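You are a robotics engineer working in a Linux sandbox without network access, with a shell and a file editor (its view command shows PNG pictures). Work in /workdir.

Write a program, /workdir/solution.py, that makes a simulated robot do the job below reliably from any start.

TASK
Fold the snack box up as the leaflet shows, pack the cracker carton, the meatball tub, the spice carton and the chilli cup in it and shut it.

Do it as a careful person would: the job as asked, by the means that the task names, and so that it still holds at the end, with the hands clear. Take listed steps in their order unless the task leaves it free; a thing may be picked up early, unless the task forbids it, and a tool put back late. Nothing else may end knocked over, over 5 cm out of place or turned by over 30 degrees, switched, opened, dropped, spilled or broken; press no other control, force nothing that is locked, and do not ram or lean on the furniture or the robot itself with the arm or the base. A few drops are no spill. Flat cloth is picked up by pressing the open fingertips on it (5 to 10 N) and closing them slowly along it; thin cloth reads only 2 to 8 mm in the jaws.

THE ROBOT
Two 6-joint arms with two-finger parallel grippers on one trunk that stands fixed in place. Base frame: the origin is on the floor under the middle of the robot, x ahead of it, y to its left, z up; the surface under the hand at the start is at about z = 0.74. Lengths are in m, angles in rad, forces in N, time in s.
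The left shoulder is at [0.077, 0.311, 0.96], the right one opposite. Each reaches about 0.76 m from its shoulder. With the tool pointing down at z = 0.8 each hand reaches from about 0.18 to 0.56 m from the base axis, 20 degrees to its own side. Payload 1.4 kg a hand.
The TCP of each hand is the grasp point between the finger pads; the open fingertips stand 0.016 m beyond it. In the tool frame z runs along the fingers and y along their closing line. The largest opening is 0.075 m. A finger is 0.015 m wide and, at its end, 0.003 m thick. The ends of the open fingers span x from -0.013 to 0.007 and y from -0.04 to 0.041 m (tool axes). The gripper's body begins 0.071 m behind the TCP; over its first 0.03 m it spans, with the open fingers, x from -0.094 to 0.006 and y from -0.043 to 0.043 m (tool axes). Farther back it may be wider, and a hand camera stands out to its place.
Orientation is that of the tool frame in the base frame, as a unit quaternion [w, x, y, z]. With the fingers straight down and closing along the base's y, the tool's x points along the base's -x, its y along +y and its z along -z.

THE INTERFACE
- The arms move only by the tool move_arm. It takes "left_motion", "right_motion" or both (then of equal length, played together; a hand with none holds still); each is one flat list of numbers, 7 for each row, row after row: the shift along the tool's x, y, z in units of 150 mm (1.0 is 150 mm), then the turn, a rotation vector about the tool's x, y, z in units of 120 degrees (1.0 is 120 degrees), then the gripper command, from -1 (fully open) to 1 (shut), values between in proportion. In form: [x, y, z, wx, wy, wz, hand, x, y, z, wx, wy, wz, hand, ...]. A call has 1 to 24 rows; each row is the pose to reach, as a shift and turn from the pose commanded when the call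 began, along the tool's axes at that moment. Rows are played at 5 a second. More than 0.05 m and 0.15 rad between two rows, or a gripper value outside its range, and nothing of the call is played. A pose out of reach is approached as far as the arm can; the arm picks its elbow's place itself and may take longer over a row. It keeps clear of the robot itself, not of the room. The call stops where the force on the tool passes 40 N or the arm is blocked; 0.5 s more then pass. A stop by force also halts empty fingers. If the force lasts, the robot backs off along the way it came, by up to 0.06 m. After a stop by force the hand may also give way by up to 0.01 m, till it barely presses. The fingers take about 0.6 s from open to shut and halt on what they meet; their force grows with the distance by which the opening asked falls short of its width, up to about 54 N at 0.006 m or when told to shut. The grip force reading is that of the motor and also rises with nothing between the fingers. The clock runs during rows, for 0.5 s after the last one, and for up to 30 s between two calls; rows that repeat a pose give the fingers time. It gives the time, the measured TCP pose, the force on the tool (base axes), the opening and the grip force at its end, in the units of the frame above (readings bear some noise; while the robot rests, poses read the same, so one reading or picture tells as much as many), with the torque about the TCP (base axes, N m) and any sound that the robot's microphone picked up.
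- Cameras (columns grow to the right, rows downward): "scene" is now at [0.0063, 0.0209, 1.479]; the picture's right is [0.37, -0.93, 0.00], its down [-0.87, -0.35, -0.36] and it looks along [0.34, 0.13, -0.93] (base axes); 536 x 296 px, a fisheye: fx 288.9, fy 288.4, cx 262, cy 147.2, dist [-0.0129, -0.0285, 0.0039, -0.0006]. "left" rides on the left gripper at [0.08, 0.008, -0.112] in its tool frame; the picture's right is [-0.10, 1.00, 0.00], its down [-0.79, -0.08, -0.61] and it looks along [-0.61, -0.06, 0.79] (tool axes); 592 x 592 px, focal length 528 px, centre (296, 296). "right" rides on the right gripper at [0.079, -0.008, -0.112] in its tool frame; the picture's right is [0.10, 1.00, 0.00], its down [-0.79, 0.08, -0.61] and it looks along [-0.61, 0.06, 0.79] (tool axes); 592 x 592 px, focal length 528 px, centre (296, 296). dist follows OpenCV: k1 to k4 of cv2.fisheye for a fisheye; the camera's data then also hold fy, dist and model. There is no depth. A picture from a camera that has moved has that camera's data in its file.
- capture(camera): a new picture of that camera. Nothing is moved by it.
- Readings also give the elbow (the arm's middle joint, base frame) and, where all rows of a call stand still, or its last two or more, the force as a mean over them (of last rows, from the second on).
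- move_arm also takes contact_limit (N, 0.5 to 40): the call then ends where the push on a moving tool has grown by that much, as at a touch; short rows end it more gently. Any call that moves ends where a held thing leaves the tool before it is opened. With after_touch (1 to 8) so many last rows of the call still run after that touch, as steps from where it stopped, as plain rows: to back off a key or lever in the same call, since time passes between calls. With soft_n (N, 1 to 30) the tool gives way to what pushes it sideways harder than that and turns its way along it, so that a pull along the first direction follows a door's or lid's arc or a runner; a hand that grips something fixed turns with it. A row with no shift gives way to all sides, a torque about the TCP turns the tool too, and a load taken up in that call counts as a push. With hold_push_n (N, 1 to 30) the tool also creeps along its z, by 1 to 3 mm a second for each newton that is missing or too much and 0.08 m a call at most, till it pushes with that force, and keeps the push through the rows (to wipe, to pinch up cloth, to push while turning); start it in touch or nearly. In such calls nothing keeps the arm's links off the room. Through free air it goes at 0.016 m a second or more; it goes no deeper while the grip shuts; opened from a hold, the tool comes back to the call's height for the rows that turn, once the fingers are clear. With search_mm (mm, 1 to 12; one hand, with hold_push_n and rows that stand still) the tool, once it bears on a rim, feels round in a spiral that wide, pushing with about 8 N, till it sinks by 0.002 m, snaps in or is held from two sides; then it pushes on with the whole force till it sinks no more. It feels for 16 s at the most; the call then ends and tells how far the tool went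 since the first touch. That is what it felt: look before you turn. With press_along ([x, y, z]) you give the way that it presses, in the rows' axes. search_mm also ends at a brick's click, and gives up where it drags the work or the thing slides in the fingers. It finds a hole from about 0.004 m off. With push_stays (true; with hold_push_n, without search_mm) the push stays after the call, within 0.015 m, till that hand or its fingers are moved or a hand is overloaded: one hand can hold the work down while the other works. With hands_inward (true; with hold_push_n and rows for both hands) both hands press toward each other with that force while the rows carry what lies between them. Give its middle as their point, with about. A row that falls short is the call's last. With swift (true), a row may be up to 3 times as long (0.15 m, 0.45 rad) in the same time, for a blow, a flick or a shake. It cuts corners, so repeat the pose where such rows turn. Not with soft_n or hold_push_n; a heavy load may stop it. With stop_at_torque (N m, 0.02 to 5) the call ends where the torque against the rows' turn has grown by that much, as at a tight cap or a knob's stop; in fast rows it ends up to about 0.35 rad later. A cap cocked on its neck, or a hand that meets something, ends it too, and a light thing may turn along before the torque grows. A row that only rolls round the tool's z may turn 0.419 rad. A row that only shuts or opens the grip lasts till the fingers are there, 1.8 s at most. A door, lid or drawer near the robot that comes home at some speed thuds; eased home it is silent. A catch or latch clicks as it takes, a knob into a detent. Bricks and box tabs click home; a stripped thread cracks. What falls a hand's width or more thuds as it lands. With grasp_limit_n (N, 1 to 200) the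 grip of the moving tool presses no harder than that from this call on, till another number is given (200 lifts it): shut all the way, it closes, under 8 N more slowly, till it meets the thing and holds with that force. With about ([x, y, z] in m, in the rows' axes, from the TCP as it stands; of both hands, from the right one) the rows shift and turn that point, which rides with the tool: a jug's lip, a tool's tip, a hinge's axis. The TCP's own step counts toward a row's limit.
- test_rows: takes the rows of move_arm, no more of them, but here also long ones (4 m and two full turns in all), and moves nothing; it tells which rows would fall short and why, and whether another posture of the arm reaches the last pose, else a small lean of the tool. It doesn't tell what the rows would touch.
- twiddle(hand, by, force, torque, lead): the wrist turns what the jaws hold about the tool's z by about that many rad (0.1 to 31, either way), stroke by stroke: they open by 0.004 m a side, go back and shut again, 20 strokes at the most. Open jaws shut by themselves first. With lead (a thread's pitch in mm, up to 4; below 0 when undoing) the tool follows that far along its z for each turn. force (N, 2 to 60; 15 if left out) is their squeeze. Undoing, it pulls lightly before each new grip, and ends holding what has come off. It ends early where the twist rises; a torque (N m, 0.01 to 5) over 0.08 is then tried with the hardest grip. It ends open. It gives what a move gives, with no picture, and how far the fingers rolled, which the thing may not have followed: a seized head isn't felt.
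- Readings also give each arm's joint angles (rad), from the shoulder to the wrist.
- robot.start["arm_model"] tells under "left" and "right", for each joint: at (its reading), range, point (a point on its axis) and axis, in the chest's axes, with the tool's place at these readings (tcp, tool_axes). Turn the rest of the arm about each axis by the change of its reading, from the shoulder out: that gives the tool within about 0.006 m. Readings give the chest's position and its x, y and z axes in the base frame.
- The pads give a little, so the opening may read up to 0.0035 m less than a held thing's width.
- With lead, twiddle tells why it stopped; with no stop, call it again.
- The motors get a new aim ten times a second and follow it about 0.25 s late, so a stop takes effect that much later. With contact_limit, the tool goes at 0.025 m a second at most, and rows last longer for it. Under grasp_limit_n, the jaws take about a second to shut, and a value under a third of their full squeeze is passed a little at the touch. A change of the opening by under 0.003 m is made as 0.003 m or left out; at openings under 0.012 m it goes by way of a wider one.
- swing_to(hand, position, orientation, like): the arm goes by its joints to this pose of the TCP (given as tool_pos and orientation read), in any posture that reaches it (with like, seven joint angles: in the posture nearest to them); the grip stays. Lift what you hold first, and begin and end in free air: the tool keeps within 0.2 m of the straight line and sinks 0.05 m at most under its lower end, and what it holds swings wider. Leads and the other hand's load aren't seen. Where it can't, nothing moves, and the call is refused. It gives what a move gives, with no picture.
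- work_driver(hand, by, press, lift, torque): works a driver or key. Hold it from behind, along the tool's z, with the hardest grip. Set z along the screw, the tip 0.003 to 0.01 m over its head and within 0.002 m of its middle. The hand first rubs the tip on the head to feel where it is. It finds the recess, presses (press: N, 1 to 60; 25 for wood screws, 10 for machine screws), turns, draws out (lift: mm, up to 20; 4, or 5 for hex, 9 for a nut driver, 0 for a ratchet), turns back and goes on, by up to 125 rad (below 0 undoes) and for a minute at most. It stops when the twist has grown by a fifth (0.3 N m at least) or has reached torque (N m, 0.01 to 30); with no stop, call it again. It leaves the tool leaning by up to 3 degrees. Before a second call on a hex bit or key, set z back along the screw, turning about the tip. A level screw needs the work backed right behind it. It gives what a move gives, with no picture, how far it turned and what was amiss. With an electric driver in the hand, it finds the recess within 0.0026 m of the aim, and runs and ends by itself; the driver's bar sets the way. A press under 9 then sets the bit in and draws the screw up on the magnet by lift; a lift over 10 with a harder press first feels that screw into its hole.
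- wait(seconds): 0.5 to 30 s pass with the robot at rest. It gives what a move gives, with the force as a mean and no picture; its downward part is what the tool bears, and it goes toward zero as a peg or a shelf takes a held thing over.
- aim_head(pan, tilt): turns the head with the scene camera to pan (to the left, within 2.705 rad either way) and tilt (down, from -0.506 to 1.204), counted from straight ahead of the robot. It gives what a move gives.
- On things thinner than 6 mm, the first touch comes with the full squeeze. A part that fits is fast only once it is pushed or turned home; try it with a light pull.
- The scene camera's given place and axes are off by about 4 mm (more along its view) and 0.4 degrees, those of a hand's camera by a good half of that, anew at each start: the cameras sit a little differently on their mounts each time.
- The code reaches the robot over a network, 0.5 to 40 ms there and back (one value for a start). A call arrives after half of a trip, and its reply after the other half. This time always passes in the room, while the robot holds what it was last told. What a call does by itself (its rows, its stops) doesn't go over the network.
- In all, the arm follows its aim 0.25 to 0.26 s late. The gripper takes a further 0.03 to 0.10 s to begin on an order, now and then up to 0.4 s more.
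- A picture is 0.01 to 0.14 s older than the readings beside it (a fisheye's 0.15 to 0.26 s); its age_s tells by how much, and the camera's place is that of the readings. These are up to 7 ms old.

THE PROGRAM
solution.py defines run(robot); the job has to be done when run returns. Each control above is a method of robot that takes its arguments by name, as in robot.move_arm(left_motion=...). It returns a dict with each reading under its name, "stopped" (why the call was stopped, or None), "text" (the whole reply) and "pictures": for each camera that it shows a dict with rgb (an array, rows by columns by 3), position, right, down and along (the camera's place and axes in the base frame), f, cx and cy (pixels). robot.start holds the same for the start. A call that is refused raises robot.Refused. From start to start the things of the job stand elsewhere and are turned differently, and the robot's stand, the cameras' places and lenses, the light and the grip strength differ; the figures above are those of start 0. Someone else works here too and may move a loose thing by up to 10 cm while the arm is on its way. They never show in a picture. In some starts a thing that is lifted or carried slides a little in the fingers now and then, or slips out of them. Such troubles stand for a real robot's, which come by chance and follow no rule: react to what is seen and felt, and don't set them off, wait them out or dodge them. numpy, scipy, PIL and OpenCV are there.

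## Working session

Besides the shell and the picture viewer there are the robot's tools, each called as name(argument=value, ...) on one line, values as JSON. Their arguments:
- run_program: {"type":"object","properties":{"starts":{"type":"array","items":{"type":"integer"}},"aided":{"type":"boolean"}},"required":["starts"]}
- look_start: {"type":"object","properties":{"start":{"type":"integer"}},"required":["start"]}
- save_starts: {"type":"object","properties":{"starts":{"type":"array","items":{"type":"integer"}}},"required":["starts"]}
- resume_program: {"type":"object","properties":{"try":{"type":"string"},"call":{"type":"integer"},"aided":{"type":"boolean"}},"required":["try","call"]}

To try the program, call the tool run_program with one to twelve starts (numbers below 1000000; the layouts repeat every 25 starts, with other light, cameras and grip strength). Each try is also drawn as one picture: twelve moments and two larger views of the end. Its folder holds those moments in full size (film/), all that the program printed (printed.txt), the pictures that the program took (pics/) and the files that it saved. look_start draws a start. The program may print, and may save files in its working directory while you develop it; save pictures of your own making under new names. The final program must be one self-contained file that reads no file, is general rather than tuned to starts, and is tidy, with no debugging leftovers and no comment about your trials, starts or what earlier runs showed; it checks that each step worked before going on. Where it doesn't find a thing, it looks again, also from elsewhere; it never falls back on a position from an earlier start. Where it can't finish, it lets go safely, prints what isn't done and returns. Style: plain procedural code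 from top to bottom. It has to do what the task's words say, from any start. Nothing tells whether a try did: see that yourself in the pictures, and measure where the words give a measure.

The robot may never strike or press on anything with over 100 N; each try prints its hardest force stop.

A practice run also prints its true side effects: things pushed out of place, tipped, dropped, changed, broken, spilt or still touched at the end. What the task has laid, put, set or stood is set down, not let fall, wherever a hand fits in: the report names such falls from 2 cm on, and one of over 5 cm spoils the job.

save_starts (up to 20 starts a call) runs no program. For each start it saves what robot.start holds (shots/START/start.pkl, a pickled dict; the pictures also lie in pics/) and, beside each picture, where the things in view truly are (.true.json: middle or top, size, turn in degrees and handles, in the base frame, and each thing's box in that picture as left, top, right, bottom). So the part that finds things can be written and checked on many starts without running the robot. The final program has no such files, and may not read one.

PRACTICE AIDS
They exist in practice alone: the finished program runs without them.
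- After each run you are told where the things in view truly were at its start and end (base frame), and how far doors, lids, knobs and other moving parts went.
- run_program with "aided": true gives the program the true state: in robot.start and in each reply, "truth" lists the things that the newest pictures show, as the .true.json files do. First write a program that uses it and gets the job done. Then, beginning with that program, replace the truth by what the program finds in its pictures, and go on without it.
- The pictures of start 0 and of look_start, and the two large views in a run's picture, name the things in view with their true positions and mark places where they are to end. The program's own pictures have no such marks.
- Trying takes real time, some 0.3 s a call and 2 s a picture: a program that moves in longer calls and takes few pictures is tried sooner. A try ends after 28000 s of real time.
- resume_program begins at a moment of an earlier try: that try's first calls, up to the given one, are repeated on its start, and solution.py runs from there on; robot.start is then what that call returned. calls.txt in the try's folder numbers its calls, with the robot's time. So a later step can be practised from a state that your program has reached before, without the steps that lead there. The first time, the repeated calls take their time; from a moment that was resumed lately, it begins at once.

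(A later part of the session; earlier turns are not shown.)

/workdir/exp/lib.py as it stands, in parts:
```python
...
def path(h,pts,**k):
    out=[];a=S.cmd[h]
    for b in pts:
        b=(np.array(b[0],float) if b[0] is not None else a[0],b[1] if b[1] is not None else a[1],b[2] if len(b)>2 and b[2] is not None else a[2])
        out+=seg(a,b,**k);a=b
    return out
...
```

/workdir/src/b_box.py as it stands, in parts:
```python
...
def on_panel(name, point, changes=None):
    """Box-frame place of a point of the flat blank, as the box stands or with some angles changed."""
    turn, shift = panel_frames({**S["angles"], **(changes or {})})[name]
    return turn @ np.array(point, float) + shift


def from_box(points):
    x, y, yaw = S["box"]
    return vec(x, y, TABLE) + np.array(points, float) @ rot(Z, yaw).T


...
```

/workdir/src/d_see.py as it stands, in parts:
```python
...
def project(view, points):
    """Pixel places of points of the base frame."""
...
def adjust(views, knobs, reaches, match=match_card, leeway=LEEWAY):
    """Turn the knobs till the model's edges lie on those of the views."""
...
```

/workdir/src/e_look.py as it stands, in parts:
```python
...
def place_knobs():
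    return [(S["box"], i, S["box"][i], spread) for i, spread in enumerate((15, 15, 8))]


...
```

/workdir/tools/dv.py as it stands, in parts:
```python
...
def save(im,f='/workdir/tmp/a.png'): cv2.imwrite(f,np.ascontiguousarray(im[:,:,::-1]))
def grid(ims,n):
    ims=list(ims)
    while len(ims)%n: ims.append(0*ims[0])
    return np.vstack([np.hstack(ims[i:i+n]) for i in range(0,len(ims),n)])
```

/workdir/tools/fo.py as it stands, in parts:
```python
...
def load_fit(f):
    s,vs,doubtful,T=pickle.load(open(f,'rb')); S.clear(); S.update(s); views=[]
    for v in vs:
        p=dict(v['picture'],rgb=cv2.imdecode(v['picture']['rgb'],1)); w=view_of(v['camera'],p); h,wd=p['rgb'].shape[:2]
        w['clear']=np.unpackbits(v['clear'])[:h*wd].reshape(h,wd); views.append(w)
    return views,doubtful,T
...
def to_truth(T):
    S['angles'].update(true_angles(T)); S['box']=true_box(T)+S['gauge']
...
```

```bash
cd /workdir && cat src/g_hold.py src/h_fold.py src/k_job.py exp2/dev.py
```

```text
# ------------------------------------------------------------------ holding and shifting the box


def arrive(hand, goal):
    """Come through free air to an aim by the box, and see from there that the box is still where it was."""
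    if abs(read_width(hand) - goal["width"]) > 4:
        set_jaws(hand, goal["width"])
    swing(hand, goal, rest=2)
    if S["calibrated"]:
        view = snap(hand)
        adjust([view], [], (12, 7), leeway=(3, 0.005))
        match_card(view, 6)
        if view["support"][1].sum() < 0.3 * (len(view["support"][1]) - 30):
            raise Trouble("the box is not where it was")


def press(hand, spot, axes, force):
    """Come down on a spot of the box lightly with the shut fingers, then bear on it."""
    goal = at(spot, axes)
    arrive(hand, moved(goal, 45 * Z))
    move(hand, [moved(goal, 15 * Z)])
    move(hand, [moved(goal, -3 * Z), moved(goal, -3 * Z, force=-force * Z)], step=6)
    move(hand, [dict(goal, tip=read_tip(hand), force=-force * Z)])


def reaching(hand, spot, toward, by, roll=0):
    """Tool axes for a spot of the box, leant by at least so much, and by more where the arm's reach needs it."""
    for angle in range(by, 50, 3):
        if spare(hand, at(spot, lean(toward, angle, roll))) > 0.15:
            break
    return lean(toward, angle, roll)


def hold_front():
    """The left hand holds the box down by its flat front wall."""
    press("left", (0, 95, 2), reaching("left", (0, 95, 2), 115, 32), 14)


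def hold_wall_top(x=0, by=35, force=12):
    press("left", (x, 77, 53), tilted(-12, by), force)


def hold_wall():
    """The left hand grips the rolled front wall and bears down on it."""
    goal = at((5, 78, 28), tilted(-28, 0), 35)
    arrive("left", moved(goal, 60 * Z))
    move("left", [goal, dict(goal, width=15)])
    move("left", [dict(goal, width=9, squeeze=9)], rest=3, grasp_limit_n=25)
    move("left", [dict(goal, width=9, squeeze=9, force=-8 * Z)])


def let_go(hand):
    """Take the load off a hand where it stands, open what it grips and draw it back."""
    goal, width = S["aim"][hand], read_width(hand)
    here = aim(read_tip(hand), goal["axes"], width)
    if goal["force"].any():
        move(hand, [dict(here, width=goal["width"], squeeze=goal["squeeze"])], step=15)
    if goal["squeeze"] or (width > 1 and S["reply"][hand + "_grasp_force"] > 3):
        here = dict(here, width=min(OPEN, width + 20))
        move(hand, [here], rest=2)
    move(hand, [moved(backed(here, 3), 3 * Z), moved(backed(here, 25), 25 * Z)], step=15)


def ways_with_box(hands, place):
    """The ways along which these hands go with the box to a new place; the box is then taken to be there."""
    first, turn = S["box"], rot(Z, -S["box"][2])
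    held = {hand: dict(S["aim"][hand], tip=to_box(S["aim"][hand]["tip"]), axes=turn @ S["aim"][hand]["axes"]) for hand in hands}
    ways = {hand: [] for hand in hands}
    for S["box"] in np.linspace(first, place, 3 + int(np.linalg.norm((place - first) * [1, 1, 4]) / 10)):
        for hand, goal in held.items():
            ways[hand].append(at(**goal))
    return ways


def stands_at(place):
    return (abs(S["box"] - place) < (12, 15, 5)).all()


def slide(place):
    """Slide the flat blank under both hands; where the left one doesn't reach it, the right one draws it nearer."""
    front, back = (0, 160, 2), (0, -200, 2)
    toward = bearing(to_box(shoulder("left")) - front)
    if spare("left", at(front, reaching("left", front, toward, 25))) > 0.1:
        press("right", back, reaching("right", back, bearing(to_box(shoulder("right")) - back), 10), 9)
        press("left", front, reaching("left", front, toward, 25), 9)
        hands = HANDS
    else:
        press("right", (0, -40, 2), reaching("right", (0, -40, 2), bearing(to_box(shoulder("right"))), 10), 9)
        hands, place = ["right"], vec(*place[:2], S["box"][2])
    work(ways_with_box(hands, place), close=4)
    for hand in hands:
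        let_go(hand)


def side_grip(end, y=0, leaning=0, height=25):
    s = ENDS[end]
    return end + " side", (s * (90.5 + height), y), 90 + s * (90 + leaning), -s


def take(grip, force, room=45, opening=30):
    """Pinch a panel with the right hand."""
    arrive("right", backed(pinching(grip, width=opening), room))
    close_on(grip, force, opening)


def close_on(grip, force, opening=30):
    move("right", [pinching(grip, width=opening)], step=20)
    move("right", [pinching(grip)], rest=3, grasp_limit_n=force)
    if read_width("right") > 6:
        raise Trouble("the jaws did not close on the " + grip[0])


def carry(place):
    """Move the box by one of its upright sides."""
    grips = [side_grip(end, 10, height=30) for end in ENDS if S["angles"][end + " side"] > 60]
    shift = np.r_[place[:2] - S["box"][:2], 0]
    take(max(grips, key=lambda grip: min(spare("right", moved(pinching(grip), t * shift)) for t in (0, 1))), 20)
    play(ways_with_box(["right"], place))
    let_go("right")


# ------------------------------------------------------------------ folding


def lift_side(end):
    """Hook the back ear between the fingertips, edge to edge, and tip it up; its side comes along."""
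    s, y = ENDS[end], -104

    def hooked(tip, tilt, width, finger, down=0.0, squeeze=0):
        return at(tip, lean(0, -s * tilt), width, finger, (0, 0, -down), squeeze)

    arrive("right", hooked((s * 145, y, 60), -4, 66, s))
    hold_front()
    move("right", [hooked((s * 145, y, 22), -4, 66, s)], rest=2, grasp_limit_n=7.5)
    move("right", [hooked((s * 145, y, 1), -4, 66, s), hooked((s * 145, y, 0), -4, 66, s, 3)], step=7)
    floor = to_box(read_tip("right", s))[2]
    work({"right": [at((s * 138, y, floor), lean(0, 4 * s), 66, s, (-2 * s, 0, -2))]}, firm=3, close=3)
    outer = vec(*to_box(read_tip("right", s))[:2], floor)
    closing = zip(np.r_[np.arange(66, 42, -2.5), 43.5, 43.5, 43.5], [-3.5, -2.7, -1.9, -1, 0] + [1] * 8, [2, 5, 9] + [12] * 10)
    play({"right": [hooked(outer, -4, 66, s, 3, 66)] + [hooked(outer + [-s * width, 0, 2], tilt, width, -s, down, width)
                                                       for width, tilt, down in closing]})
    inner = vec(*to_box(read_tip("right", s))[:2], floor) - 43 * s * X
    for _ in range(4):
        if read_width("right") > 41:
            move("right", [hooked(inner, 1, 43, -s, 9, 43)], step=4, rest=2, grasp_limit_n=22)
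        if read_width("right") < 43.5:
            break
    if not 41 < read_width("right") < 44:
        raise Trouble("the fingertips did not catch the " + end + " side")
    inner = vec(*to_box(read_tip("right", -s))[:2], floor + 1)
    move("right", [hooked(inner, 6, 43, -s, 12, 43)], turn=3)
    for tilt, down in ((12, 8), (25, 2), (40, 2), (48, 2)):
        move("right", [hooked(inner + tilt / 12 * Z, tilt, 43, -s, down, 43)], turn=4)
    inner, up = to_box(read_tip("right", -s)), -lean(0, -s * 48)[:, 2]
    move("right", [hooked(inner + Z, 48, 43, -s, 0, 43)], rest=1)
    move("right", [hooked(inner + out * up + rise * Z, tilt, width, -s)
                   for out, rise, tilt, width in ((2, 0, 48, 48), (10, 0, 45, 50), (20, 8, 36, 50), (20, 45, 10, 50))], step=10)
    S["angles"][end + " side"] = 20
    let_go("left")


def raise_side(end):
    """Sweep the lifted side upright by its edge, turn it far inward in the jaws and press its crease."""
    s, name, y = ENDS[end], end + " side", -45
    now = S["angles"][name]

    def behind_edge(angle, force=0, aside=0, above=0):
        hinge, edge = (on_panel(name, (s * x, y, 0), {name: angle}) for x in (BASE_X, 140.4))
        tip = vec(edge[0] + s * aside, y, max(2, edge[2] - 13) + above)
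        return at(tip, lean(0, 5 * s), 60, s, force * np.cos(np.radians(angle)) * unit(hinge - edge))

    def on_face(angle, tool, width=2, push=(0, 0)):
        tip = on_panel(name, (s * 125.4, y, 0), {name: angle})
        return at(tip, lean(0, s * (90 - tool)), width, s, push[0] * rot(Y, s * push[1]) @ -Z, 5 * (width == 2))

    arrive("right", behind_edge(now, 0, 9, 55))
    hold_front()
    move("right", [behind_edge(now, 0, 9, 10)])
    move("right", [behind_edge(now, 0, 9), behind_edge(now, 4)], step=4)
    work(braced("right", [behind_edge(angle, 5) for angle in np.linspace(now, 84, 9)]), close=5)
    move("right", [on_face(86, 86, 30), on_face(86, 86, push=(2, 0))], rest=2, grasp_limit_n=50)
    move("right", [on_face(angle, angle, push=(2, 0)) for angle in np.linspace(86, 130, 6)[1:]])
    pressing = steps(S["aim"]["right"], [on_face(130, 130, 2, (7, 30)), on_face(132, 132, 22, (10, 30)),
                                         on_face(135, 105, 25, (11, 27)), on_face(146, 100, 25, (17, 20))], 10, 5.5)
    play(braced("right", pressing + pressing[-1:] * 3))
    play(braced("right", steps(pressing[-1], [on_face(135, 100, 25, (5, 25)), on_face(115, 95, 30), on_face(85, 90, 35)], 8, 5.5)))
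    S["angles"][name] = 80
    move("right", [moved(S["aim"]["right"], 40 * Z)])
    let_go("left")


def crease(grip, peak, hold, giving=None):
    """Pinch a panel, turn it about its crease up to the peak and ease it back; other panels give by so many degrees."""
    name, now, rest = grip[0], dict(S["angles"]), 0.55 * peak - 3

    def turned(angle, width=2):
        share = np.clip((angle - 60) / (peak - 60), 0, 1)
        return pinching(grip, {name: angle, **{other: now[other] + share * by for other, by in (giving or {}).items()}}, width)

    arrive("right", backed(turned(now[name], 35), 45))
    hold()
    close_on(grip, 40, 35)
    move("right", [turned(angle) for angle in np.r_[np.linspace(now[name], peak, 16), np.linspace(peak, rest, 8)]], turn=8)
    S["angles"][name] = rest
    move("right", [turned(rest, 25)], rest=1)
    move("right", [backed(turned(rest, 25), 40)], step=20)
    let_go("left")


def flatten(name, spot, along, slant, flip, away, hold):
    """Set the jaws across the V of a panel and its parent and shut them, so that the crease keeps a right angle.

    spot lies on the crease; the fingers point along it, slanted toward the V's opening, and come from the direction away.
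    """
    parent, hinge, out, outline = PANELS[name]
    out, length, now = vec(*out, 0), max((vec(*outline) - hinge) @ out), S["angles"][name]
    turn, shift = panel_frames(S["angles"])[parent]

    def astride(angle, extra=0, force=0, back=0):
        gape = np.radians(180 - angle)
        low, high = -31 * out, (length if length < 45 else 31) * (Z * np.sin(gape) - out * np.cos(gape))
        split = max(np.arctan2((high - low) @ out, (high - low) @ Z), gape / 4)
        closing, opening = out * np.sin(split) + Z * np.cos(split), Z * np.sin(split) - out * np.cos(split)
        deep = max(low @ opening, high @ opening) + 5
        first, last = -deep * np.tan(split) - 1.2, min(length, deep / np.cos(gape - split)) * np.sin(gape - split) + 1.2
        tip = vec(*spot, 1) + (deep - 6) * opening + (first + last) / 2 * closing + back * away
        axes = facing(along * np.cos(np.radians(slant)) + opening * np.sin(np.radians(slant)), flip * np.cross(along, opening))
        return at(turn @ tip + shift, turn @ axes, min(OPEN, last - first + extra), 0, -force * turn @ out)

    arrive("right", astride(now, 20, back=55))
    hold()
    move("right", [astride(now, 12)], grasp_limit_n=45)
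    play({"right": [astride(angle, force=1.8) for angle in np.r_[np.arange(now, 174, 6), [174] * 3]]})
    play({"right": [astride(angle) for angle in (160, 145, 130, 115, 100)] + [astride(88, 15)] * 2})
    S["angles"][name] = 92
    move("right", [astride(88, 15, back=55)])
    let_go("left")


def turn_front_ear(end):
    s, side = ENDS[end], end + " side"
    spot = (-70 * s, 170, 2)
    axes = reaching("left", spot, 120, 42, -90) if s > 0 else reaching("left", spot, 90, 42)
    crease((end + " front ear", (s * 122, 123), 90 + 90 * s, -1), 152, lambda: press("left", spot, axes, 12),
           {side: max(0, 88 - S["angles"][side])})


def raise_front_wall():
    """The right hand tips the box, the left fingers slip under the inner wall's edge and push the front wall up."""
    grip = side_grip("far", -50, -22)
    take(grip, 40)
    held, pivot, tipping = S["aim"]["right"], from_box([0, -324, 0]), rot(rot(Z, S["box"][2]) @ X, 4.5)
    move("right", [dict(held, tip=pivot + tipping @ (held["tip"] - pivot) + 6 * Z, axes=tipping @ held["axes"])], step=10)
    set_jaws("left", 0)
    swing("left", at((0, 212, 60), tilted(-30, 42)))
    move("left", [at((0, y, z), tilted(-30, 42)) for y, z in ((205, 15), (200, 3), (168, 3))], step=10)
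    move("right", [held, pinching(grip, {"far side": 86}, force=-14 * Z)], step=10)
    for y, z, by in ((164, 18, 42), (151, 35, 42), (131, 55, 40), (113, 68, 36), (95, 74, 33), (75, 76, 30)):
        way = steps(S["aim"]["left"], [at((0, y, z), tilted(-30, by))], 14, 8)
        work(braced("left", way), close=4)
    S["angles"]["front wall"] = 90


def roll_front_wall():
    """Stand the front wall up and roll the inner wall over the ears, down into the box."""
    raise_front_wall()
    grip, place = side_grip("far", -50, -22), station("roll")
    if place[1] > S["box"][1] + 10:
        move("right", [pinching(grip, {"far side": 88}, force=-2 * Z)], step=10)
        play(ways_with_box(HANDS, vec(S["box"][0], place[1], S["box"][2])))
    move("right", [pinching(grip, {"far side": 89}, force=-16 * Z)], step=10)

    def rolling(angle, by, width, force):
        folds = {"front wall": 90, "wall top": min(90, 0.85 * angle), "inner wall": angle - min(90, 0.85 * angle)}
        tip = on_panel("inner wall", (0, 174, -1.5), folds)
        return at(tip, tilted(-30, by), width, -1, force * (on_panel("inner wall", (0, 174, -0.5), folds) - tip))

    move("left", [rolling(15, 28, 0, 2)])
    for stage in ([(28, 28, 5, 3), (45, 22, 25, 3)], [(60, 16, 45, 5), (75, 10, 55, 5)], [(90, 5, 55, 6)], [(105, 0, 50, 4)]):
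        shove("left", [rolling(*values) for values in stage], 12)
    S["angles"].update({"wall top": 85, "inner wall": 90})
    for z, width in ((36, 44), (28, 39), (22, 35), (17, 30)):
        shove("left", [at((0, 83 - width, z), tilted(-30, 0), width, -1, -6 * Z)], 15, close=2)
    for width in (22, 15):
        move("left", [at((0, 83, 16), tilted(-30, 0), width, 1, -3 * Z)], step=5, rest=1, grasp_limit_n=12)
    move("left", [at((0, 83, 18), tilted(-30, 0), 9, 1, -2 * Z, 9)], rest=5)
    move("left", [at((0, 78, 20), tilted(-30, 0), 22)], rest=2)
    move("left", [at((0, 78, 75), tilted(-30, 0), 22)])
    press_wall_home()
    let_go("right")


def press_wall_home():
    """Press on the rolled wall's top, which sends its tabs into their slots."""
    set_jaws("left", 0)
    for force in (2, 5, 8, 12, 16):
        move("left", [at((0, 75, 52), tilted(-20, 10), force=-force * Z)], step=6)
        S["clicks"] += S["reply"]["text"].count("click")
    let_go("left")


def turn_back_ear(end):
    s = ENDS[end]
    crease((end + " back ear", (s * 122, -121), 90 + 90 * s, 1), 150, hold_wall_top)


def flatten_back_ear(end):
    s = ENDS[end]
    flatten(end + " back ear", (s * 120.5, -EAR_Y), -s * X, 0, s, s * X, hold_wall_top)


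def raise_back_wall():
    """Pitch the box up about its back crease; the table holds the back wall down."""
    take(side_grip("far", -45, 37, 27), 55, room=60, opening=25)
    held, pivot, axis = S["aim"]["right"], from_box([0, -BASE_Y, 1]), rot(Z, S["box"][2]) @ X

    def pitched(angle, down):
        return dict(held, tip=pivot + rot(axis, angle) @ (held["tip"] - pivot), axes=rot(axis, angle) @ held["axes"], force=-down * Z)

    move("right", [pitched(angle, min(5, angle / 12)) for angle in np.r_[6:91:6, 83:54:-7]])
    move("right", [pitched(angle, 0) for angle in np.linspace(50, 0, 8)])
    S["angles"].update({"back wall": 27, "lid": 4})
    let_go("right")


def raise_lid():
    """Pinch the flap, stand the lid upright and push down along it, which creases it at the back wall."""
    grip, wall, lid = ("flap", (0, -308), 34, 1), S["angles"]["back wall"], S["angles"]["lid"]

    def standing(wall_angle, slope, force=(0, 0, 0), width=2):
        return pinching(grip, {"back wall": wall_angle, "lid": slope - wall_angle}, width, force)

    take(grip, 40, room=55, opening=50)
    move("right", [standing(*angles) for angles in np.linspace((wall, wall + lid), (50, 90), 9)[1:]])
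    move("right", [standing(angle, 90, -down * Z) for angle, down in ((30, 3), (10, 6), (0, 8))])
    move("right", [standing(0, slope, (0, 0.1 * (97 - slope), -8.5)) for slope in (105, 120)])
    move("right", [standing(0, 90, -6 * Z), standing(10, 90, -3 * Z), standing(25, 88)])
    S["angles"].update({"back wall": 23, "lid": 43})
    move("right", [standing(25, 88, width=30)], rest=1)
    move("right", [backed(standing(25, 88, width=30), 45)], step=20)


def turn_wing(end):
    s = ENDS[end]
    crease((end + " wing", (s * 116, -248), 90 if s > 0 else 62, 1), 112, hold_wall)


def flatten_wing(end):
    s = ENDS[end]
    flatten(end + " wing", (s * WING_X, -246), Y, 25 * (s < 0), s, unit(s * X - Z), hold_wall)


def turn_flap():
    crease(("flap", (0, -308), 54, 1), 118, lambda: hold_wall_top(10, 50, 16), {"lid": -10, "back wall": -13})


# ------------------------------------------------------------------ the job

STATIONS = {"far side": (368, -235, 0), "near side": (420, -235, 0), "roll": (368, -205, 0), "back": (368, -220, 0),
            "far wing": (375, -200, -18), "near wing": (425, -190, -3)}


def station(stage):
    """Where the box is to stand for a stage of the work: in the hands' reach, on the table and clear of the board."""
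    x, y, yaw = STATIONS[stage]
    if stage == "near side":
        x = max(x, S["edge"] + 160)
    return vec(x, min(y, S["board"][:, 1].min() - (232 if "side" in stage else 115)), yaw)


def attempt(panels, step, *arguments):
    """Do a step that moves the box or these panels, free the hands if it goes wrong, and see what came of it."""
    before = dict(S["angles"])
    try:
        step(*arguments)
    except Trouble as trouble:
        print("Trying again:", trouble)
        for hand in HANDS:
            let_go(hand)
    look([name for name in CREASES if name in panels or abs(S["angles"][name] - before[name]) > 10], before)


def bring_to(stage):
    for _ in range(6):
        if stands_at(station(stage)):
            return
        upright = any(S["angles"][end + " side"] > 60 for end in ENDS)
        attempt([], carry if upright else slide, station(stage))
    raise Trouble("the box could not be moved to where it can be worked on")


def fold(panel, least, stage, step, *arguments):
    """Repeat a step till the panel stands at the least angle."""
    for _ in range(4):
        if S["angles"][panel] < least:
            bring_to(stage)
            attempt([panel], step, *arguments)
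    if S["angles"][panel] < least:
        raise Trouble("the " + panel + " does not stay folded")


def get_ready():
    survey()
    for hand in HANDS:
        S["errors"][hand][:] = USUAL_ERRORS
    bring_to("far side")
    for hand in HANDS:
        calibrate(hand)
        park()
    S["calibrated"] = True


def fold_up():
    for end in ENDS:
        fold(end + " side", 13, end + " side", lift_side, end)
        fold(end + " side", 70, end + " side", raise_side, end)
    for end in ENDS:
        fold(end + " front ear", 68, "far side", turn_front_ear, end)
    fold("inner wall", 70, "far side", roll_front_wall)
    for end in ENDS:
        fold(end + " back ear", 60, "back", turn_back_ear, end)
        fold(end + " back ear", 84, "back", flatten_back_ear, end)
    fold("back wall", 15, "back", raise_back_wall)
    fold("lid", 28, "back", raise_lid)
    for end in ENDS:
        fold(end + " wing", 42, end + " wing", turn_wing, end)
        fold(end + " wing", 88, end + " wing", flatten_wing, end)
    fold("flap", 45, "near wing", turn_flap)


def run(robot):
    begin(robot)
    get_ready()
    fold_up()
"""dev harness: loads src/*.py into one namespace, logs calls with the truth, saves state after every look"""
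import sys,glob,pickle,copy,traceback,time,os
for _f in sorted(glob.glob('/workdir/src/*.py')): exec(compile(open(_f).read(),_f,'exec'),globals())
np.set_printoptions(precision=1,suppress=True,linewidth=200)
D={}
NM={'Sf':'far side','Sn':'near side','Eff':'far front ear','Efn':'near front ear','FW':'front wall','WT':'wall top','IW':'inner wall','Ebf':'far back ear','Ebn':'near back ear','BW':'back wall','L':'lid','Wf':'far wing','Wn':'near wing','LF':'flap'}
AB={v:k for k,v in NM.items()}
SH={'right side':'Sn','left side':'Sf','right front ear':'Efn','left front ear':'Eff','right back ear':'Ebn','left back ear':'Ebf','front wall':'FW','wall top':'WT','inner wall':'IW','back wall':'BW','lid':'L','lid flap':'LF','right lid wing':'Wn','left lid wing':'Wf'}
def true_angles(T=None): T=T or D['truth']; return {NM[v]:T['snack box '+k]['now'] for k,v in SH.items() if 'snack box '+k in T}
def true_box(T=None): b=(T or D['truth'])['snack box']; return vec(b['centre'][0]*1000,b['centre'][1]*1000,wrap(b['yaw']-180))
def where():
    return '>'.join(f'{f.name}:{f.lineno}' for f in traceback.extract_stack() if '/src/' in f.filename and f.name not in('move','play','run','attempt','fold','fold_up','call','get_ready'))
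def state(T=None):
    T=T or D['truth']
    if 'snack box' not in T: return ''
    A=true_angles(T); return ' '.join(f'{k}={A[v]:.0f}' for k,v in NM.items() if abs(A.get(v,0))>0.6)+' box %.0f %.0f y%.0f'%tuple(true_box(T))+' z%.0f t%s'%(T['snack box']['centre'][2]*1000-741,T['snack box']['tilt'])
_call=call
def call(name,**a):
    r=_call(name,**a); D['n']+=1
    for t in r.get('truth',[]): D['truth'][t['name']]=t
    e={k:v for k,v in r.items() if k not in('pictures','arm_model','truth','text')}; e.update(n=D['n'],name=name,truth=dict(D['truth']),where=where())
    if name=='move_arm':
        try: e['hands']={h:(to_box(read_tip(h)),to_box(read_tip(h,1)),to_box(read_tip(h,-1)),read_width(h),r[h+'_grasp_force']) for h in HANDS}; e['moved']=[h for h in HANDS if h+'_motion' in a]
        except KeyError: pass
    if name=='capture': D['last']=r['pictures'][a['camera']]
    D['log'].append(e)
    if name in('move_arm','swing_to','wait'):
        for l in r['text'].split('\n'):
            if l and not l.startswith(('left_','right_','chest','head','time_s','left joints','right joints','truth','stops so far')): print('  >>',D['n'],e['where'],l[:150])
    return r
_play=play
def play(ways,*a,**k):
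    _play(ways,*a,**k)
    if D['log']: D['log'][-1]['push']={h:(read_push(h,S['aim'][h]['finger'])@rot(Z,S['box'][2]),to_box(S['aim'][h]['tip']),S['aim'][h]['finger']) for h in HANDS}
def plain(): return copy.deepcopy({k:v for k,v in S.items() if k not in('robot','reply')})
def mark(tag=''):
    D['marks'][D['n']]=(plain(),{k:v for k,v in S['reply'].items() if k not in('pictures','text','truth')},dict(D['truth']),D['fold'])
def pack_view(v): return dict(camera=v['camera'],picture=dict(v['lens'],rgb=cv2.imencode('.png',v['lens']['rgb'])[1]),clear=np.packbits(v['clear']))
_fit=fit_box
def fit_box(views,doubtful):
    s=plain(); ok=_fit(views,doubtful)
    if not os.environ.get('DRY'): pickle.dump((s,[pack_view(v) for v in views],doubtful,dict(D['truth'])),open('fit%03d.pkl'%D['n'],'wb'))
    if not ok: print('  fit not borne out',len(views),support(views),[(AB[n],support(views,[n])) for n in doubtful])
    return ok
_look=look
def look(doubtful=(),before=None):
    t=time.time()
    try: _look(doubtful,before)
    except Trouble as e:
        if not D['truth'] or not D['cheat']: raise
        print('  LOOK FAILED',e)
    if D['truth']:
        A=true_angles(); err={AB[n]:round(S['angles'][n]-A[n]) for n in A if abs(S['angles'][n]-A[n])>3}
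        off=S['box']-true_box()-(S.get('gauge',0))
        print(D['n'],'t=%.0f'%S['reply']['time_s'],state(),'| off',off,err or '','%.0fs'%(time.time()-t))
        if D['cheat'] and S['calibrated']:
            S['angles'].update({n:A[n] for n in A if abs(S['angles'][n]-A[n])>6})
            if (abs(off)>[8,8,3]).any(): print('  CHEAT pose'); S['box']=true_box()+S.get('gauge',0)
    else: print(D['n'],'t=%.0f'%S['reply']['time_s'],' '.join(f"{k}={S['angles'][v]:.0f}" for k,v in NM.items() if abs(S['angles'][v])>2),'box',S['box'])
    mark()
_cal=calibrate
def calibrate(h):
    t=time.time(); v=_cal(h); e=S['errors'][h]
    if D['truth']: S['gauge']=S['box']-true_box()
    print(D['n'],'cal',h,len(v),support(v),'joints',np.degrees(e[:6]),'base',e[12:15],'lag',np.degrees(S['lag'][h]).round(2),'nudge %.2f'%np.std([x['nudge'][:3] for x in v]),'%.0fs'%(time.time()-t))
_survey=survey
def survey():
    _survey(); L=S['things']['leaflet']; print(D['n'],'survey edge',S['edge'],'board low %.0f'%S['board'][:,1].min(),'leaflet',L[0,:2],L[-41,:2],'box',S['box'],state()); mark()
_attempt=attempt
def attempt(panels,step,*a):
    print('#',D['n'],step.__name__,*a); return _attempt(panels,step,*a)
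_fold=fold
def fold(panel,*a):
    D['fold']+=1
    if D['stop'] and D['stop']==a[2].__name__: raise Trouble('dev stop')
    if D['fold']>=D['first']: _fold(panel,*a)
def go(robot,at=None,cheat=True,stop=None,body=None):
    if not os.environ.get('DRY'): sys.stdout=open('log.txt','w',buffering=1)
    D.update(n=0,log=[],truth={},marks={},fold=0,first=0,cheat=cheat,stop=stop); t=time.time(); g=globals()
    for x in robot.start.get('truth',[]): D['truth'][x['name']]=x
    if at:
        D['marks']={k:v for k,v in pickle.load(open(glob.glob(f'/workdir/runs/{at[0]}*')[0]+'/marks.pkl','rb')).items() if k<=at[1]}
        s,r,D['truth'],D['first']=copy.deepcopy(D['marks'][at[1]]); D['n']=at[1]
        g['begin']=lambda robot:(S.update(s),S.update(robot=robot,reply=robot.start if 'left_tool_pos' in robot.start else r))
        if s['calibrated']: g['get_ready']=lambda:None
    try:
        if body: begin(robot); body()
        else: run(robot)
    except Exception as e: print('FAIL',e,'' if isinstance(e,Trouble) else traceback.format_exc()[-900:])
    finally:
        print('END',D['n'],'t=%.0f'%S['reply']['time_s'],'real %.0fs'%(time.time()-t),state())
        pickle.dump(D['marks'],open('marks.pkl','wb')); pickle.dump(D['log'],open('log.pkl','wb'))
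```

```bash
cd /workdir && cat tools/fo.py tmp/t4.py tools/lv.py tools/dry2.py; ls runs/087_start4 | head -50; nproc; free -g
```

```text
"offline replay of recorded fits"
import sys,os; os.environ['DRY']='1'; sys.path[:0]=['/workdir/exp2','/workdir/tools']
import dev
from dev import *
from dv import grid,save
dev.clear_of_arms=lambda v,size:None
def load_fit(f):
    s,vs,doubtful,T=pickle.load(open(f,'rb')); S.clear(); S.update(s); views=[]
    for v in vs:
        p=dict(v['picture'],rgb=cv2.imdecode(v['picture']['rgb'],1)); w=view_of(v['camera'],p); h,wd=p['rgb'].shape[:2]
        w['clear']=np.unpackbits(v['clear'])[:h*wd].reshape(h,wd); views.append(w)
    return views,doubtful,T
def draw(view,reach=3,size=500):
    im=np.clip(view['rgb']*(0.6+0.4*view['clear'][...,None]),0,255); im=(255*(im/255)**0.7).astype(np.uint8)
    n,f,p,nn,dk=card_edges(view); sp,ok=find_steps(view['warm'],p,nn,dk,reach if view['camera']!='scene' else 1.5)
    o=np.zeros(2); w=592
    if view['camera']=='scene':
        w=200; o=np.clip(project(view,from_box([0,-60,0]))-w/2,0,[536-w,296-w]).astype(int); im=im[o[1]:o[1]+w,o[0]:o[0]+w]
    k=size/w; im=cv2.resize(im,(size,size),interpolation=cv2.INTER_CUBIC if k>1 else cv2.INTER_AREA)
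    for q,g in zip(p,ok): cv2.circle(im,tuple(np.int32(16*((q-o+.5)*k-.5))),16,(0,255,0) if g else (255,0,0),-1,cv2.LINE_AA,4)
    return im
def to_truth(T):
    S['angles'].update(true_angles(T)); S['box']=true_box(T)+S['gauge']
if __name__=='__main__':
    for f in sorted(sum([glob.glob('/workdir/runs/'+a+'.pkl') for a in sys.argv[1:]],[])):
        views,doubtful,T=load_fit(f); t=time.time(); A=true_angles(T); pri={AB[n]:'%.0f/%.0f'%(S['angles'][n],A[n]) for n in doubtful}; ok=dev._fit(views,doubtful)
        err={AB[n]:round(S['angles'][n]-A[n]) for n in A if abs(S['angles'][n]-A[n])>3}
        print(f[14:-4],len(views),pri,ok,S['box']-true_box(T)-S['gauge'],err or '','%.1fs'%(time.time()-t))
import sys; sys.path.insert(0,'/workdir/tools')
from fo import *
ims=[]
for f in sys.argv[1:]:
    views,d,T=load_fit(glob.glob('/workdir/runs/'+f+'.pkl')[0]); to_truth(T); adjust(views,place_knobs(),(6,4,3))
    ims+=[draw(v,size=520) for v in views[-3:]]
    for n in d:
        t=S['angles'][n]; o=[]
        for a in np.arange(0,180,6): S['angles'][n]=t%6+a; o.append('%.0f:%d/%d'%(t%6+a,*support(views,[n])))
        S['angles'][n]=t; print(n,t,' '.join(o))
save(grid(ims,3))
"lv.py run start first last [keys] [hands]: per-call view of a log"
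import sys,pickle,glob,os; os.environ['DRY']='1'; sys.path[:0]=['/workdir/exp2']
from dev import *
L=pickle.load(open(f'/workdir/runs/{sys.argv[1]}_start{sys.argv[2]}/log.pkl','rb')); a,b=int(sys.argv[3]),int(sys.argv[4])
keys=sys.argv[5].split(',') if len(sys.argv)>5 and sys.argv[5] else []; hs=[h for h in HANDS if h[0] in (sys.argv[6] if len(sys.argv)>6 else 'lr')]
f=lambda v:' '.join('%.0f'%x for x in v); f1=lambda v:' '.join('%.1f'%x for x in v)
for e in L:
    if a<=e['n']<=b and 'hands' in e and not(e['where'].split('>')[-1].startswith(('swing','set_jaws')) and 'arrive' not in e['where']):
        s=f"{e['n']} {e['where'].split('>')[0 if 'bring' not in e['where'] else 1].split(':')[1]}>{e['where'].split('>')[-1][:9]}"
        for h in hs:
            if h in e['moved'] or len(hs)==1:
                p=e.get('push',{}).get(h); fi=p[2] if p else 0
                s+=f" |{h[0]} {f(e['hands'][h][fi if fi>=0 else 2])}"+(f" ({f(e['hands'][h][fi if fi>=0 else 2]-p[1])}) F {f1(p[0])}" if p else '')+" w%.1f g%.0f"%e['hands'][h][3:]
        if 'snack box' in e['truth']:
            A=true_angles(e['truth']); s+=' | '+' '.join('%s=%.0f'%(k,A.get(NM[k],0)) for k in keys)+' b '+f(true_box(e['truth']))
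        if '|l' in s or '|r' in s: print(s)
"""kinematic dry run of the src program over the saved layouts, with the guard model"""
import sys,os,json; os.environ['DRY']='1'
sys.path[:0]=['/workdir/tools','/workdir/exp2']
import dev,guard as G,kin
from dev import *
g=vars(dev); os.makedirs('/workdir/tmp/dry',exist_ok=True); os.chdir('/workdir/tmp/dry')
W={}
def warn(kind,val):
    k=(where().split('>',1)[-1] if where().startswith('bring') else where(),kind); W[k]=min(W.get(k,1e9),val)
def quat(R): q=Rotation.from_matrix(R).as_quat(); return [q[3],*q[:3]]
def settle(h,goal):
    tcp,ax=links(h,joints_for(h,goal))[3:]; S['reply'].update({h+'_tool_pos':tcp/1000,h+'_orientation':quat(ax),h+'_gripper_width':goal['width']/1000,h+'_grasp_force':0})
def play(ways,*a,**k):
    P={h:commands(h,w) for h,w in ways.items()}; tree=KDTree(np.vstack(list(S['things'].values()))) if S['things'] else None; free='swing' in where()
    for i in range(len(next(iter(ways.values())))):
        for h in ways: S['sent'][h],S['aim'][h]=P[h][i],ways[h][i]
        c={h:(S['sent'][h][0]/1000,S['sent'][h][1],max(0,S['aim'][h]['width']-S['aim'][h]['squeeze'])/1000) for h in HANDS}
        for h in ways:
            q=joints_at(h,*S['sent'][h]); m=min((q-JOINT_LOW).min(),(JOINT_HIGH-q).min(),(q[2]-0.3)/2)
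            if m<0.03: warn(h+' limit j%d'%(1+np.argmin(np.minimum(q-JOINT_LOW,JOINT_HIGH-q)-[0,0,.27,0,0,0])),np.degrees(m)); continue
            try:
                b=G.bodygap(h,*c[h])
                if b<12: warn(h+' body',b)
            except TypeError: warn(h+' ik',0)
            if tree and not free:
                m,r=arm_balls(h,joints_for(h,ways[h][i]),ways[h][i]['width'],true=True); d=(tree.query(m)[0]-r).min()
                if d<5: warn(h+' things',d)
        try:
            a_=G.armgap(c['left'],c['right'])
            if a_<12: warn('arms',a_)
        except TypeError: pass
    for h in ways: settle(h,ways[h][-1])
class R:
    class Refused(Exception): pass
    def __init__(s,st): s.start=st
    def __getattr__(s,a): return lambda **k:{'text':''}
def arrive(h,goal):
    set_jaws(h,goal['width']); swing(h,goal)
def look(*a): park()
def survey():
    n=CUR[0]; f=f'/workdir/tmp/lay{n}.pkl'; S['angles']=dict.fromkeys(CREASES,0.); S['box']=vec(400,-200,0)
    if not os.path.exists(f):
        v=view_of('scene',S['robot'].start['pictures']['scene']); pickle.dump((search_box(v,range(-180,180,3))[0],find_table_edge(v),find_board(v),find_leaflet(v)),open(f,'wb'))
    S['box'],S['edge'],S['board'],L=pickle.load(open(f,'rb')); S['things']={'leaflet':L,'board':board_points(35)}; park()
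    if n in(2,14,17,21): del S['things']['leaflet']
CUR=[0]
def attempt(panels,step,*a):
    try: step(*a)
    except Trouble as e: warn(step.__name__+' TROUBLE '+str(e),0); raise
    park()
    if step is slide:
        P=card_points(); warn('slid to %s'%S['box'].round(),0) if not stands_at(a[0]) else 0
_wb=ways_with_box
def ways_with_box(hands,place):
    first=S['box']; t=KDTree(np.vstack([board_points(5)]+[S['things'].get('leaflet',board_points(5))]))
    for S['box'] in np.linspace(first,place,12)[1:]:
        d=t.query(card_points(30))[0].min()
        if d<15: warn('card to things',d)
    S['box']=first; return _wb(hands,place)
g.update(play=play,arrive=arrive,look=look,survey=survey,calibrate=lambda h:None,attempt=attempt,ways_with_box=ways_with_box,read_push=lambda *a:np.zeros(3))
if len(sys.argv)>2: exec(open(sys.argv[2]).read())
A={}
for n in eval(sys.argv[1]):
    CUR[0]=n; W.clear(); S.clear(); st=pickle.load(open(f'/workdir/shots/{n}/start.pkl','rb')); st['text']=''
    D.update(n=0,log=[],truth={},marks={},fold=0,first=0,cheat=False,stop=os.environ.get('STOP'))
    try: run(R(st))
    except Trouble as e:
        if 'dev stop' not in str(e): print(n,'FAIL',e,state())
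    for k,v in W.items(): A.setdefault(k,[]).append(f'{n}:{v:.0f}')
for k,v in A.items(): print(k[0][-70:],'|',k[1],'|',' '.join(v))
calls.txt
film
film.png
fit159.pkl
fit202.pkl
fit218.pkl
fit250.pkl
fit294.pkl
fit310.pkl
fit337.pkl
fit362.pkl
fit369.pkl
fit375.pkl
log.pkl
log.txt
marks.pkl
pics
printed.txt
solution.py
2
               total        used        free      shared  buff/cache   available
Mem:               3           0           3           0           0           3
Swap:              0           0           0
```

```bash
cd /workdir && python3 tools/fo.py '087_start4/fit*' && python3 tmp/t4.py '087_start4/fit294' '087_start4/fit362'
```

```text
087_start4/fit159 3 {'Sf': '20/22'} True [ 0.366 -0.314 -0.707]  2.5s
087_start4/fit202 3 {'Sf': '80/76'} True [-0.061  0.913 -0.02 ]  2.6s
087_start4/fit218 3 {} True [-0.248  0.232  0.18 ]  1.3s
087_start4/fit250 3 {'Sn': '20/21'} True [-0.289  0.254 -0.314]  2.6s
087_start4/fit294 3 {'Sn': '80/75'} False [0.348 0.101 0.17 ]  2.8s
087_start4/fit310 3 {} True [ 1.207 -0.67  -0.359] {'IW': 3} 1.5s
087_start4/fit337 3 {'Eff': '81/75'} True [ 0.719  0.102 -0.217]  3.2s
087_start4/fit362 3 {'Efn': '81/75'} False [-0.871 -0.299  0.089] {'Efn': 24, 'IW': 4} 3.1s
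087_start4/fit369 5 {'Efn': '3/75'} False [-0.593 -0.357 -0.035] {'WT': -5, 'IW': 6} 6.7s
087_start4/fit375 7 {'Efn': '74/75'} False [-0.48  -0.122  0.016] {'IW': 3} 7.9s
near side 74.6 3:0/42 9:0/41 15:0/41 21:0/44 27:0/53 33:0/62 39:0/70 45:0/71 51:0/69 57:0/69 63:0/30 69:0/1 75:18/31 81:1/32 87:2/33 93:2/33 99:0/31 105:0/31 111:0/31 117:0/31 123:0/31 129:0/17 135:0/0 141:0/0 147:0/0 153:0/0 159:0/0 165:0/0 171:0/0 177:0/1
near front ear 75.2 3:3/12 9:0/14 15:0/14 21:1/14 27:1/14 33:2/15 39:2/15 45:2/15 51:1/16 57:1/16 63:1/17 69:0/16 75:1/14 81:0/14 87:0/14 93:0/14 99:1/15 105:0/14 111:0/14 117:1/14 123:1/14 129:2/14 135:1/14 141:1/15 147:0/23 153:1/23 159:3/23 165:4/23 171:6/23 177:0/8
```

View /workdir/tmp/a.png

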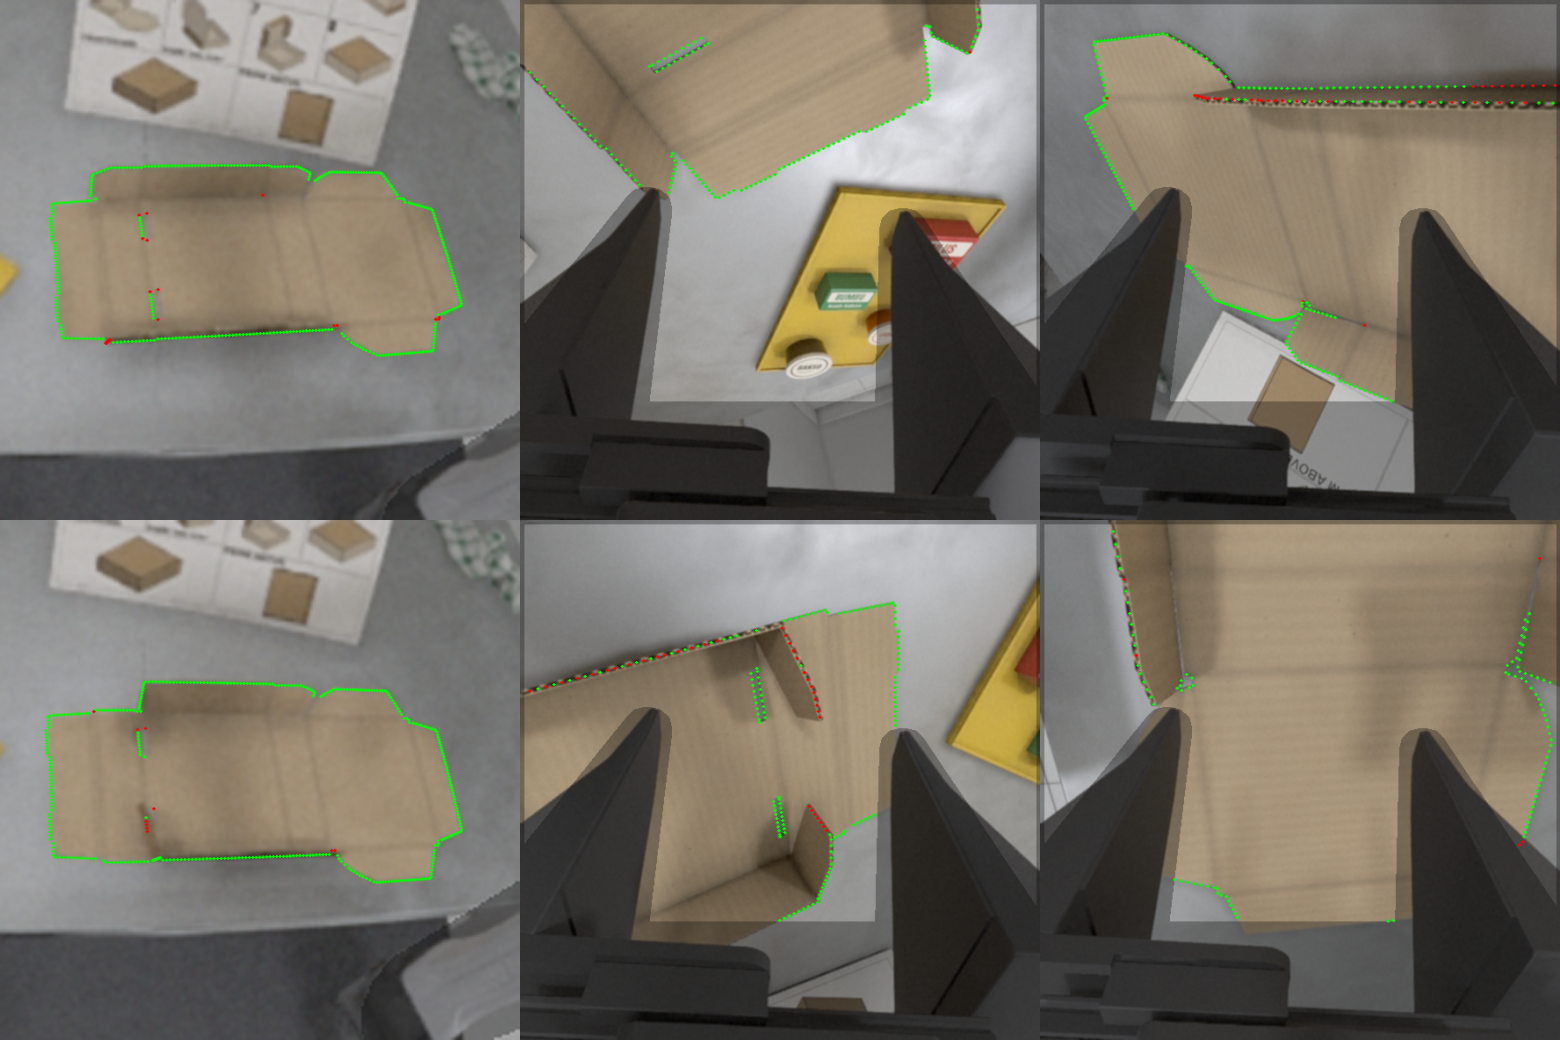

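```bash
cd /workdir && cat > tmp/t5.py <<'E'
import sys; sys.path.insert(0,'/workdir/tools')
from fo import *
ims=[]
for f,vi,c in (('fit362',1,(300,165)),('fit362',1,(325,365)),('fit294',2,(330,110)),('fit375',3,None),('fit375',4,None),('fit375',5,None)):
    views,d,T=load_fit('/workdir/runs/087_start4/'+f+'.pkl'); to_truth(T); adjust(views,place_knobs(),(6,4,3))
    v=views[vi]
    if c is None: c=project(v,from_box(on_panel('near front ear',(-125,110,1))))
    o=np.clip(np.int32(c)-65,0,592-130); im=np.clip(v['rgb'],0,255).astype(np.uint8)[o[1]:o[1]+130,o[0]:o[0]+130]
    ims.append(cv2.resize(im,(520,520),interpolation=cv2.INTER_CUBIC))
save(grid(ims,3))
E
python3 tmp/t5.py
```

```text
(no output)
```

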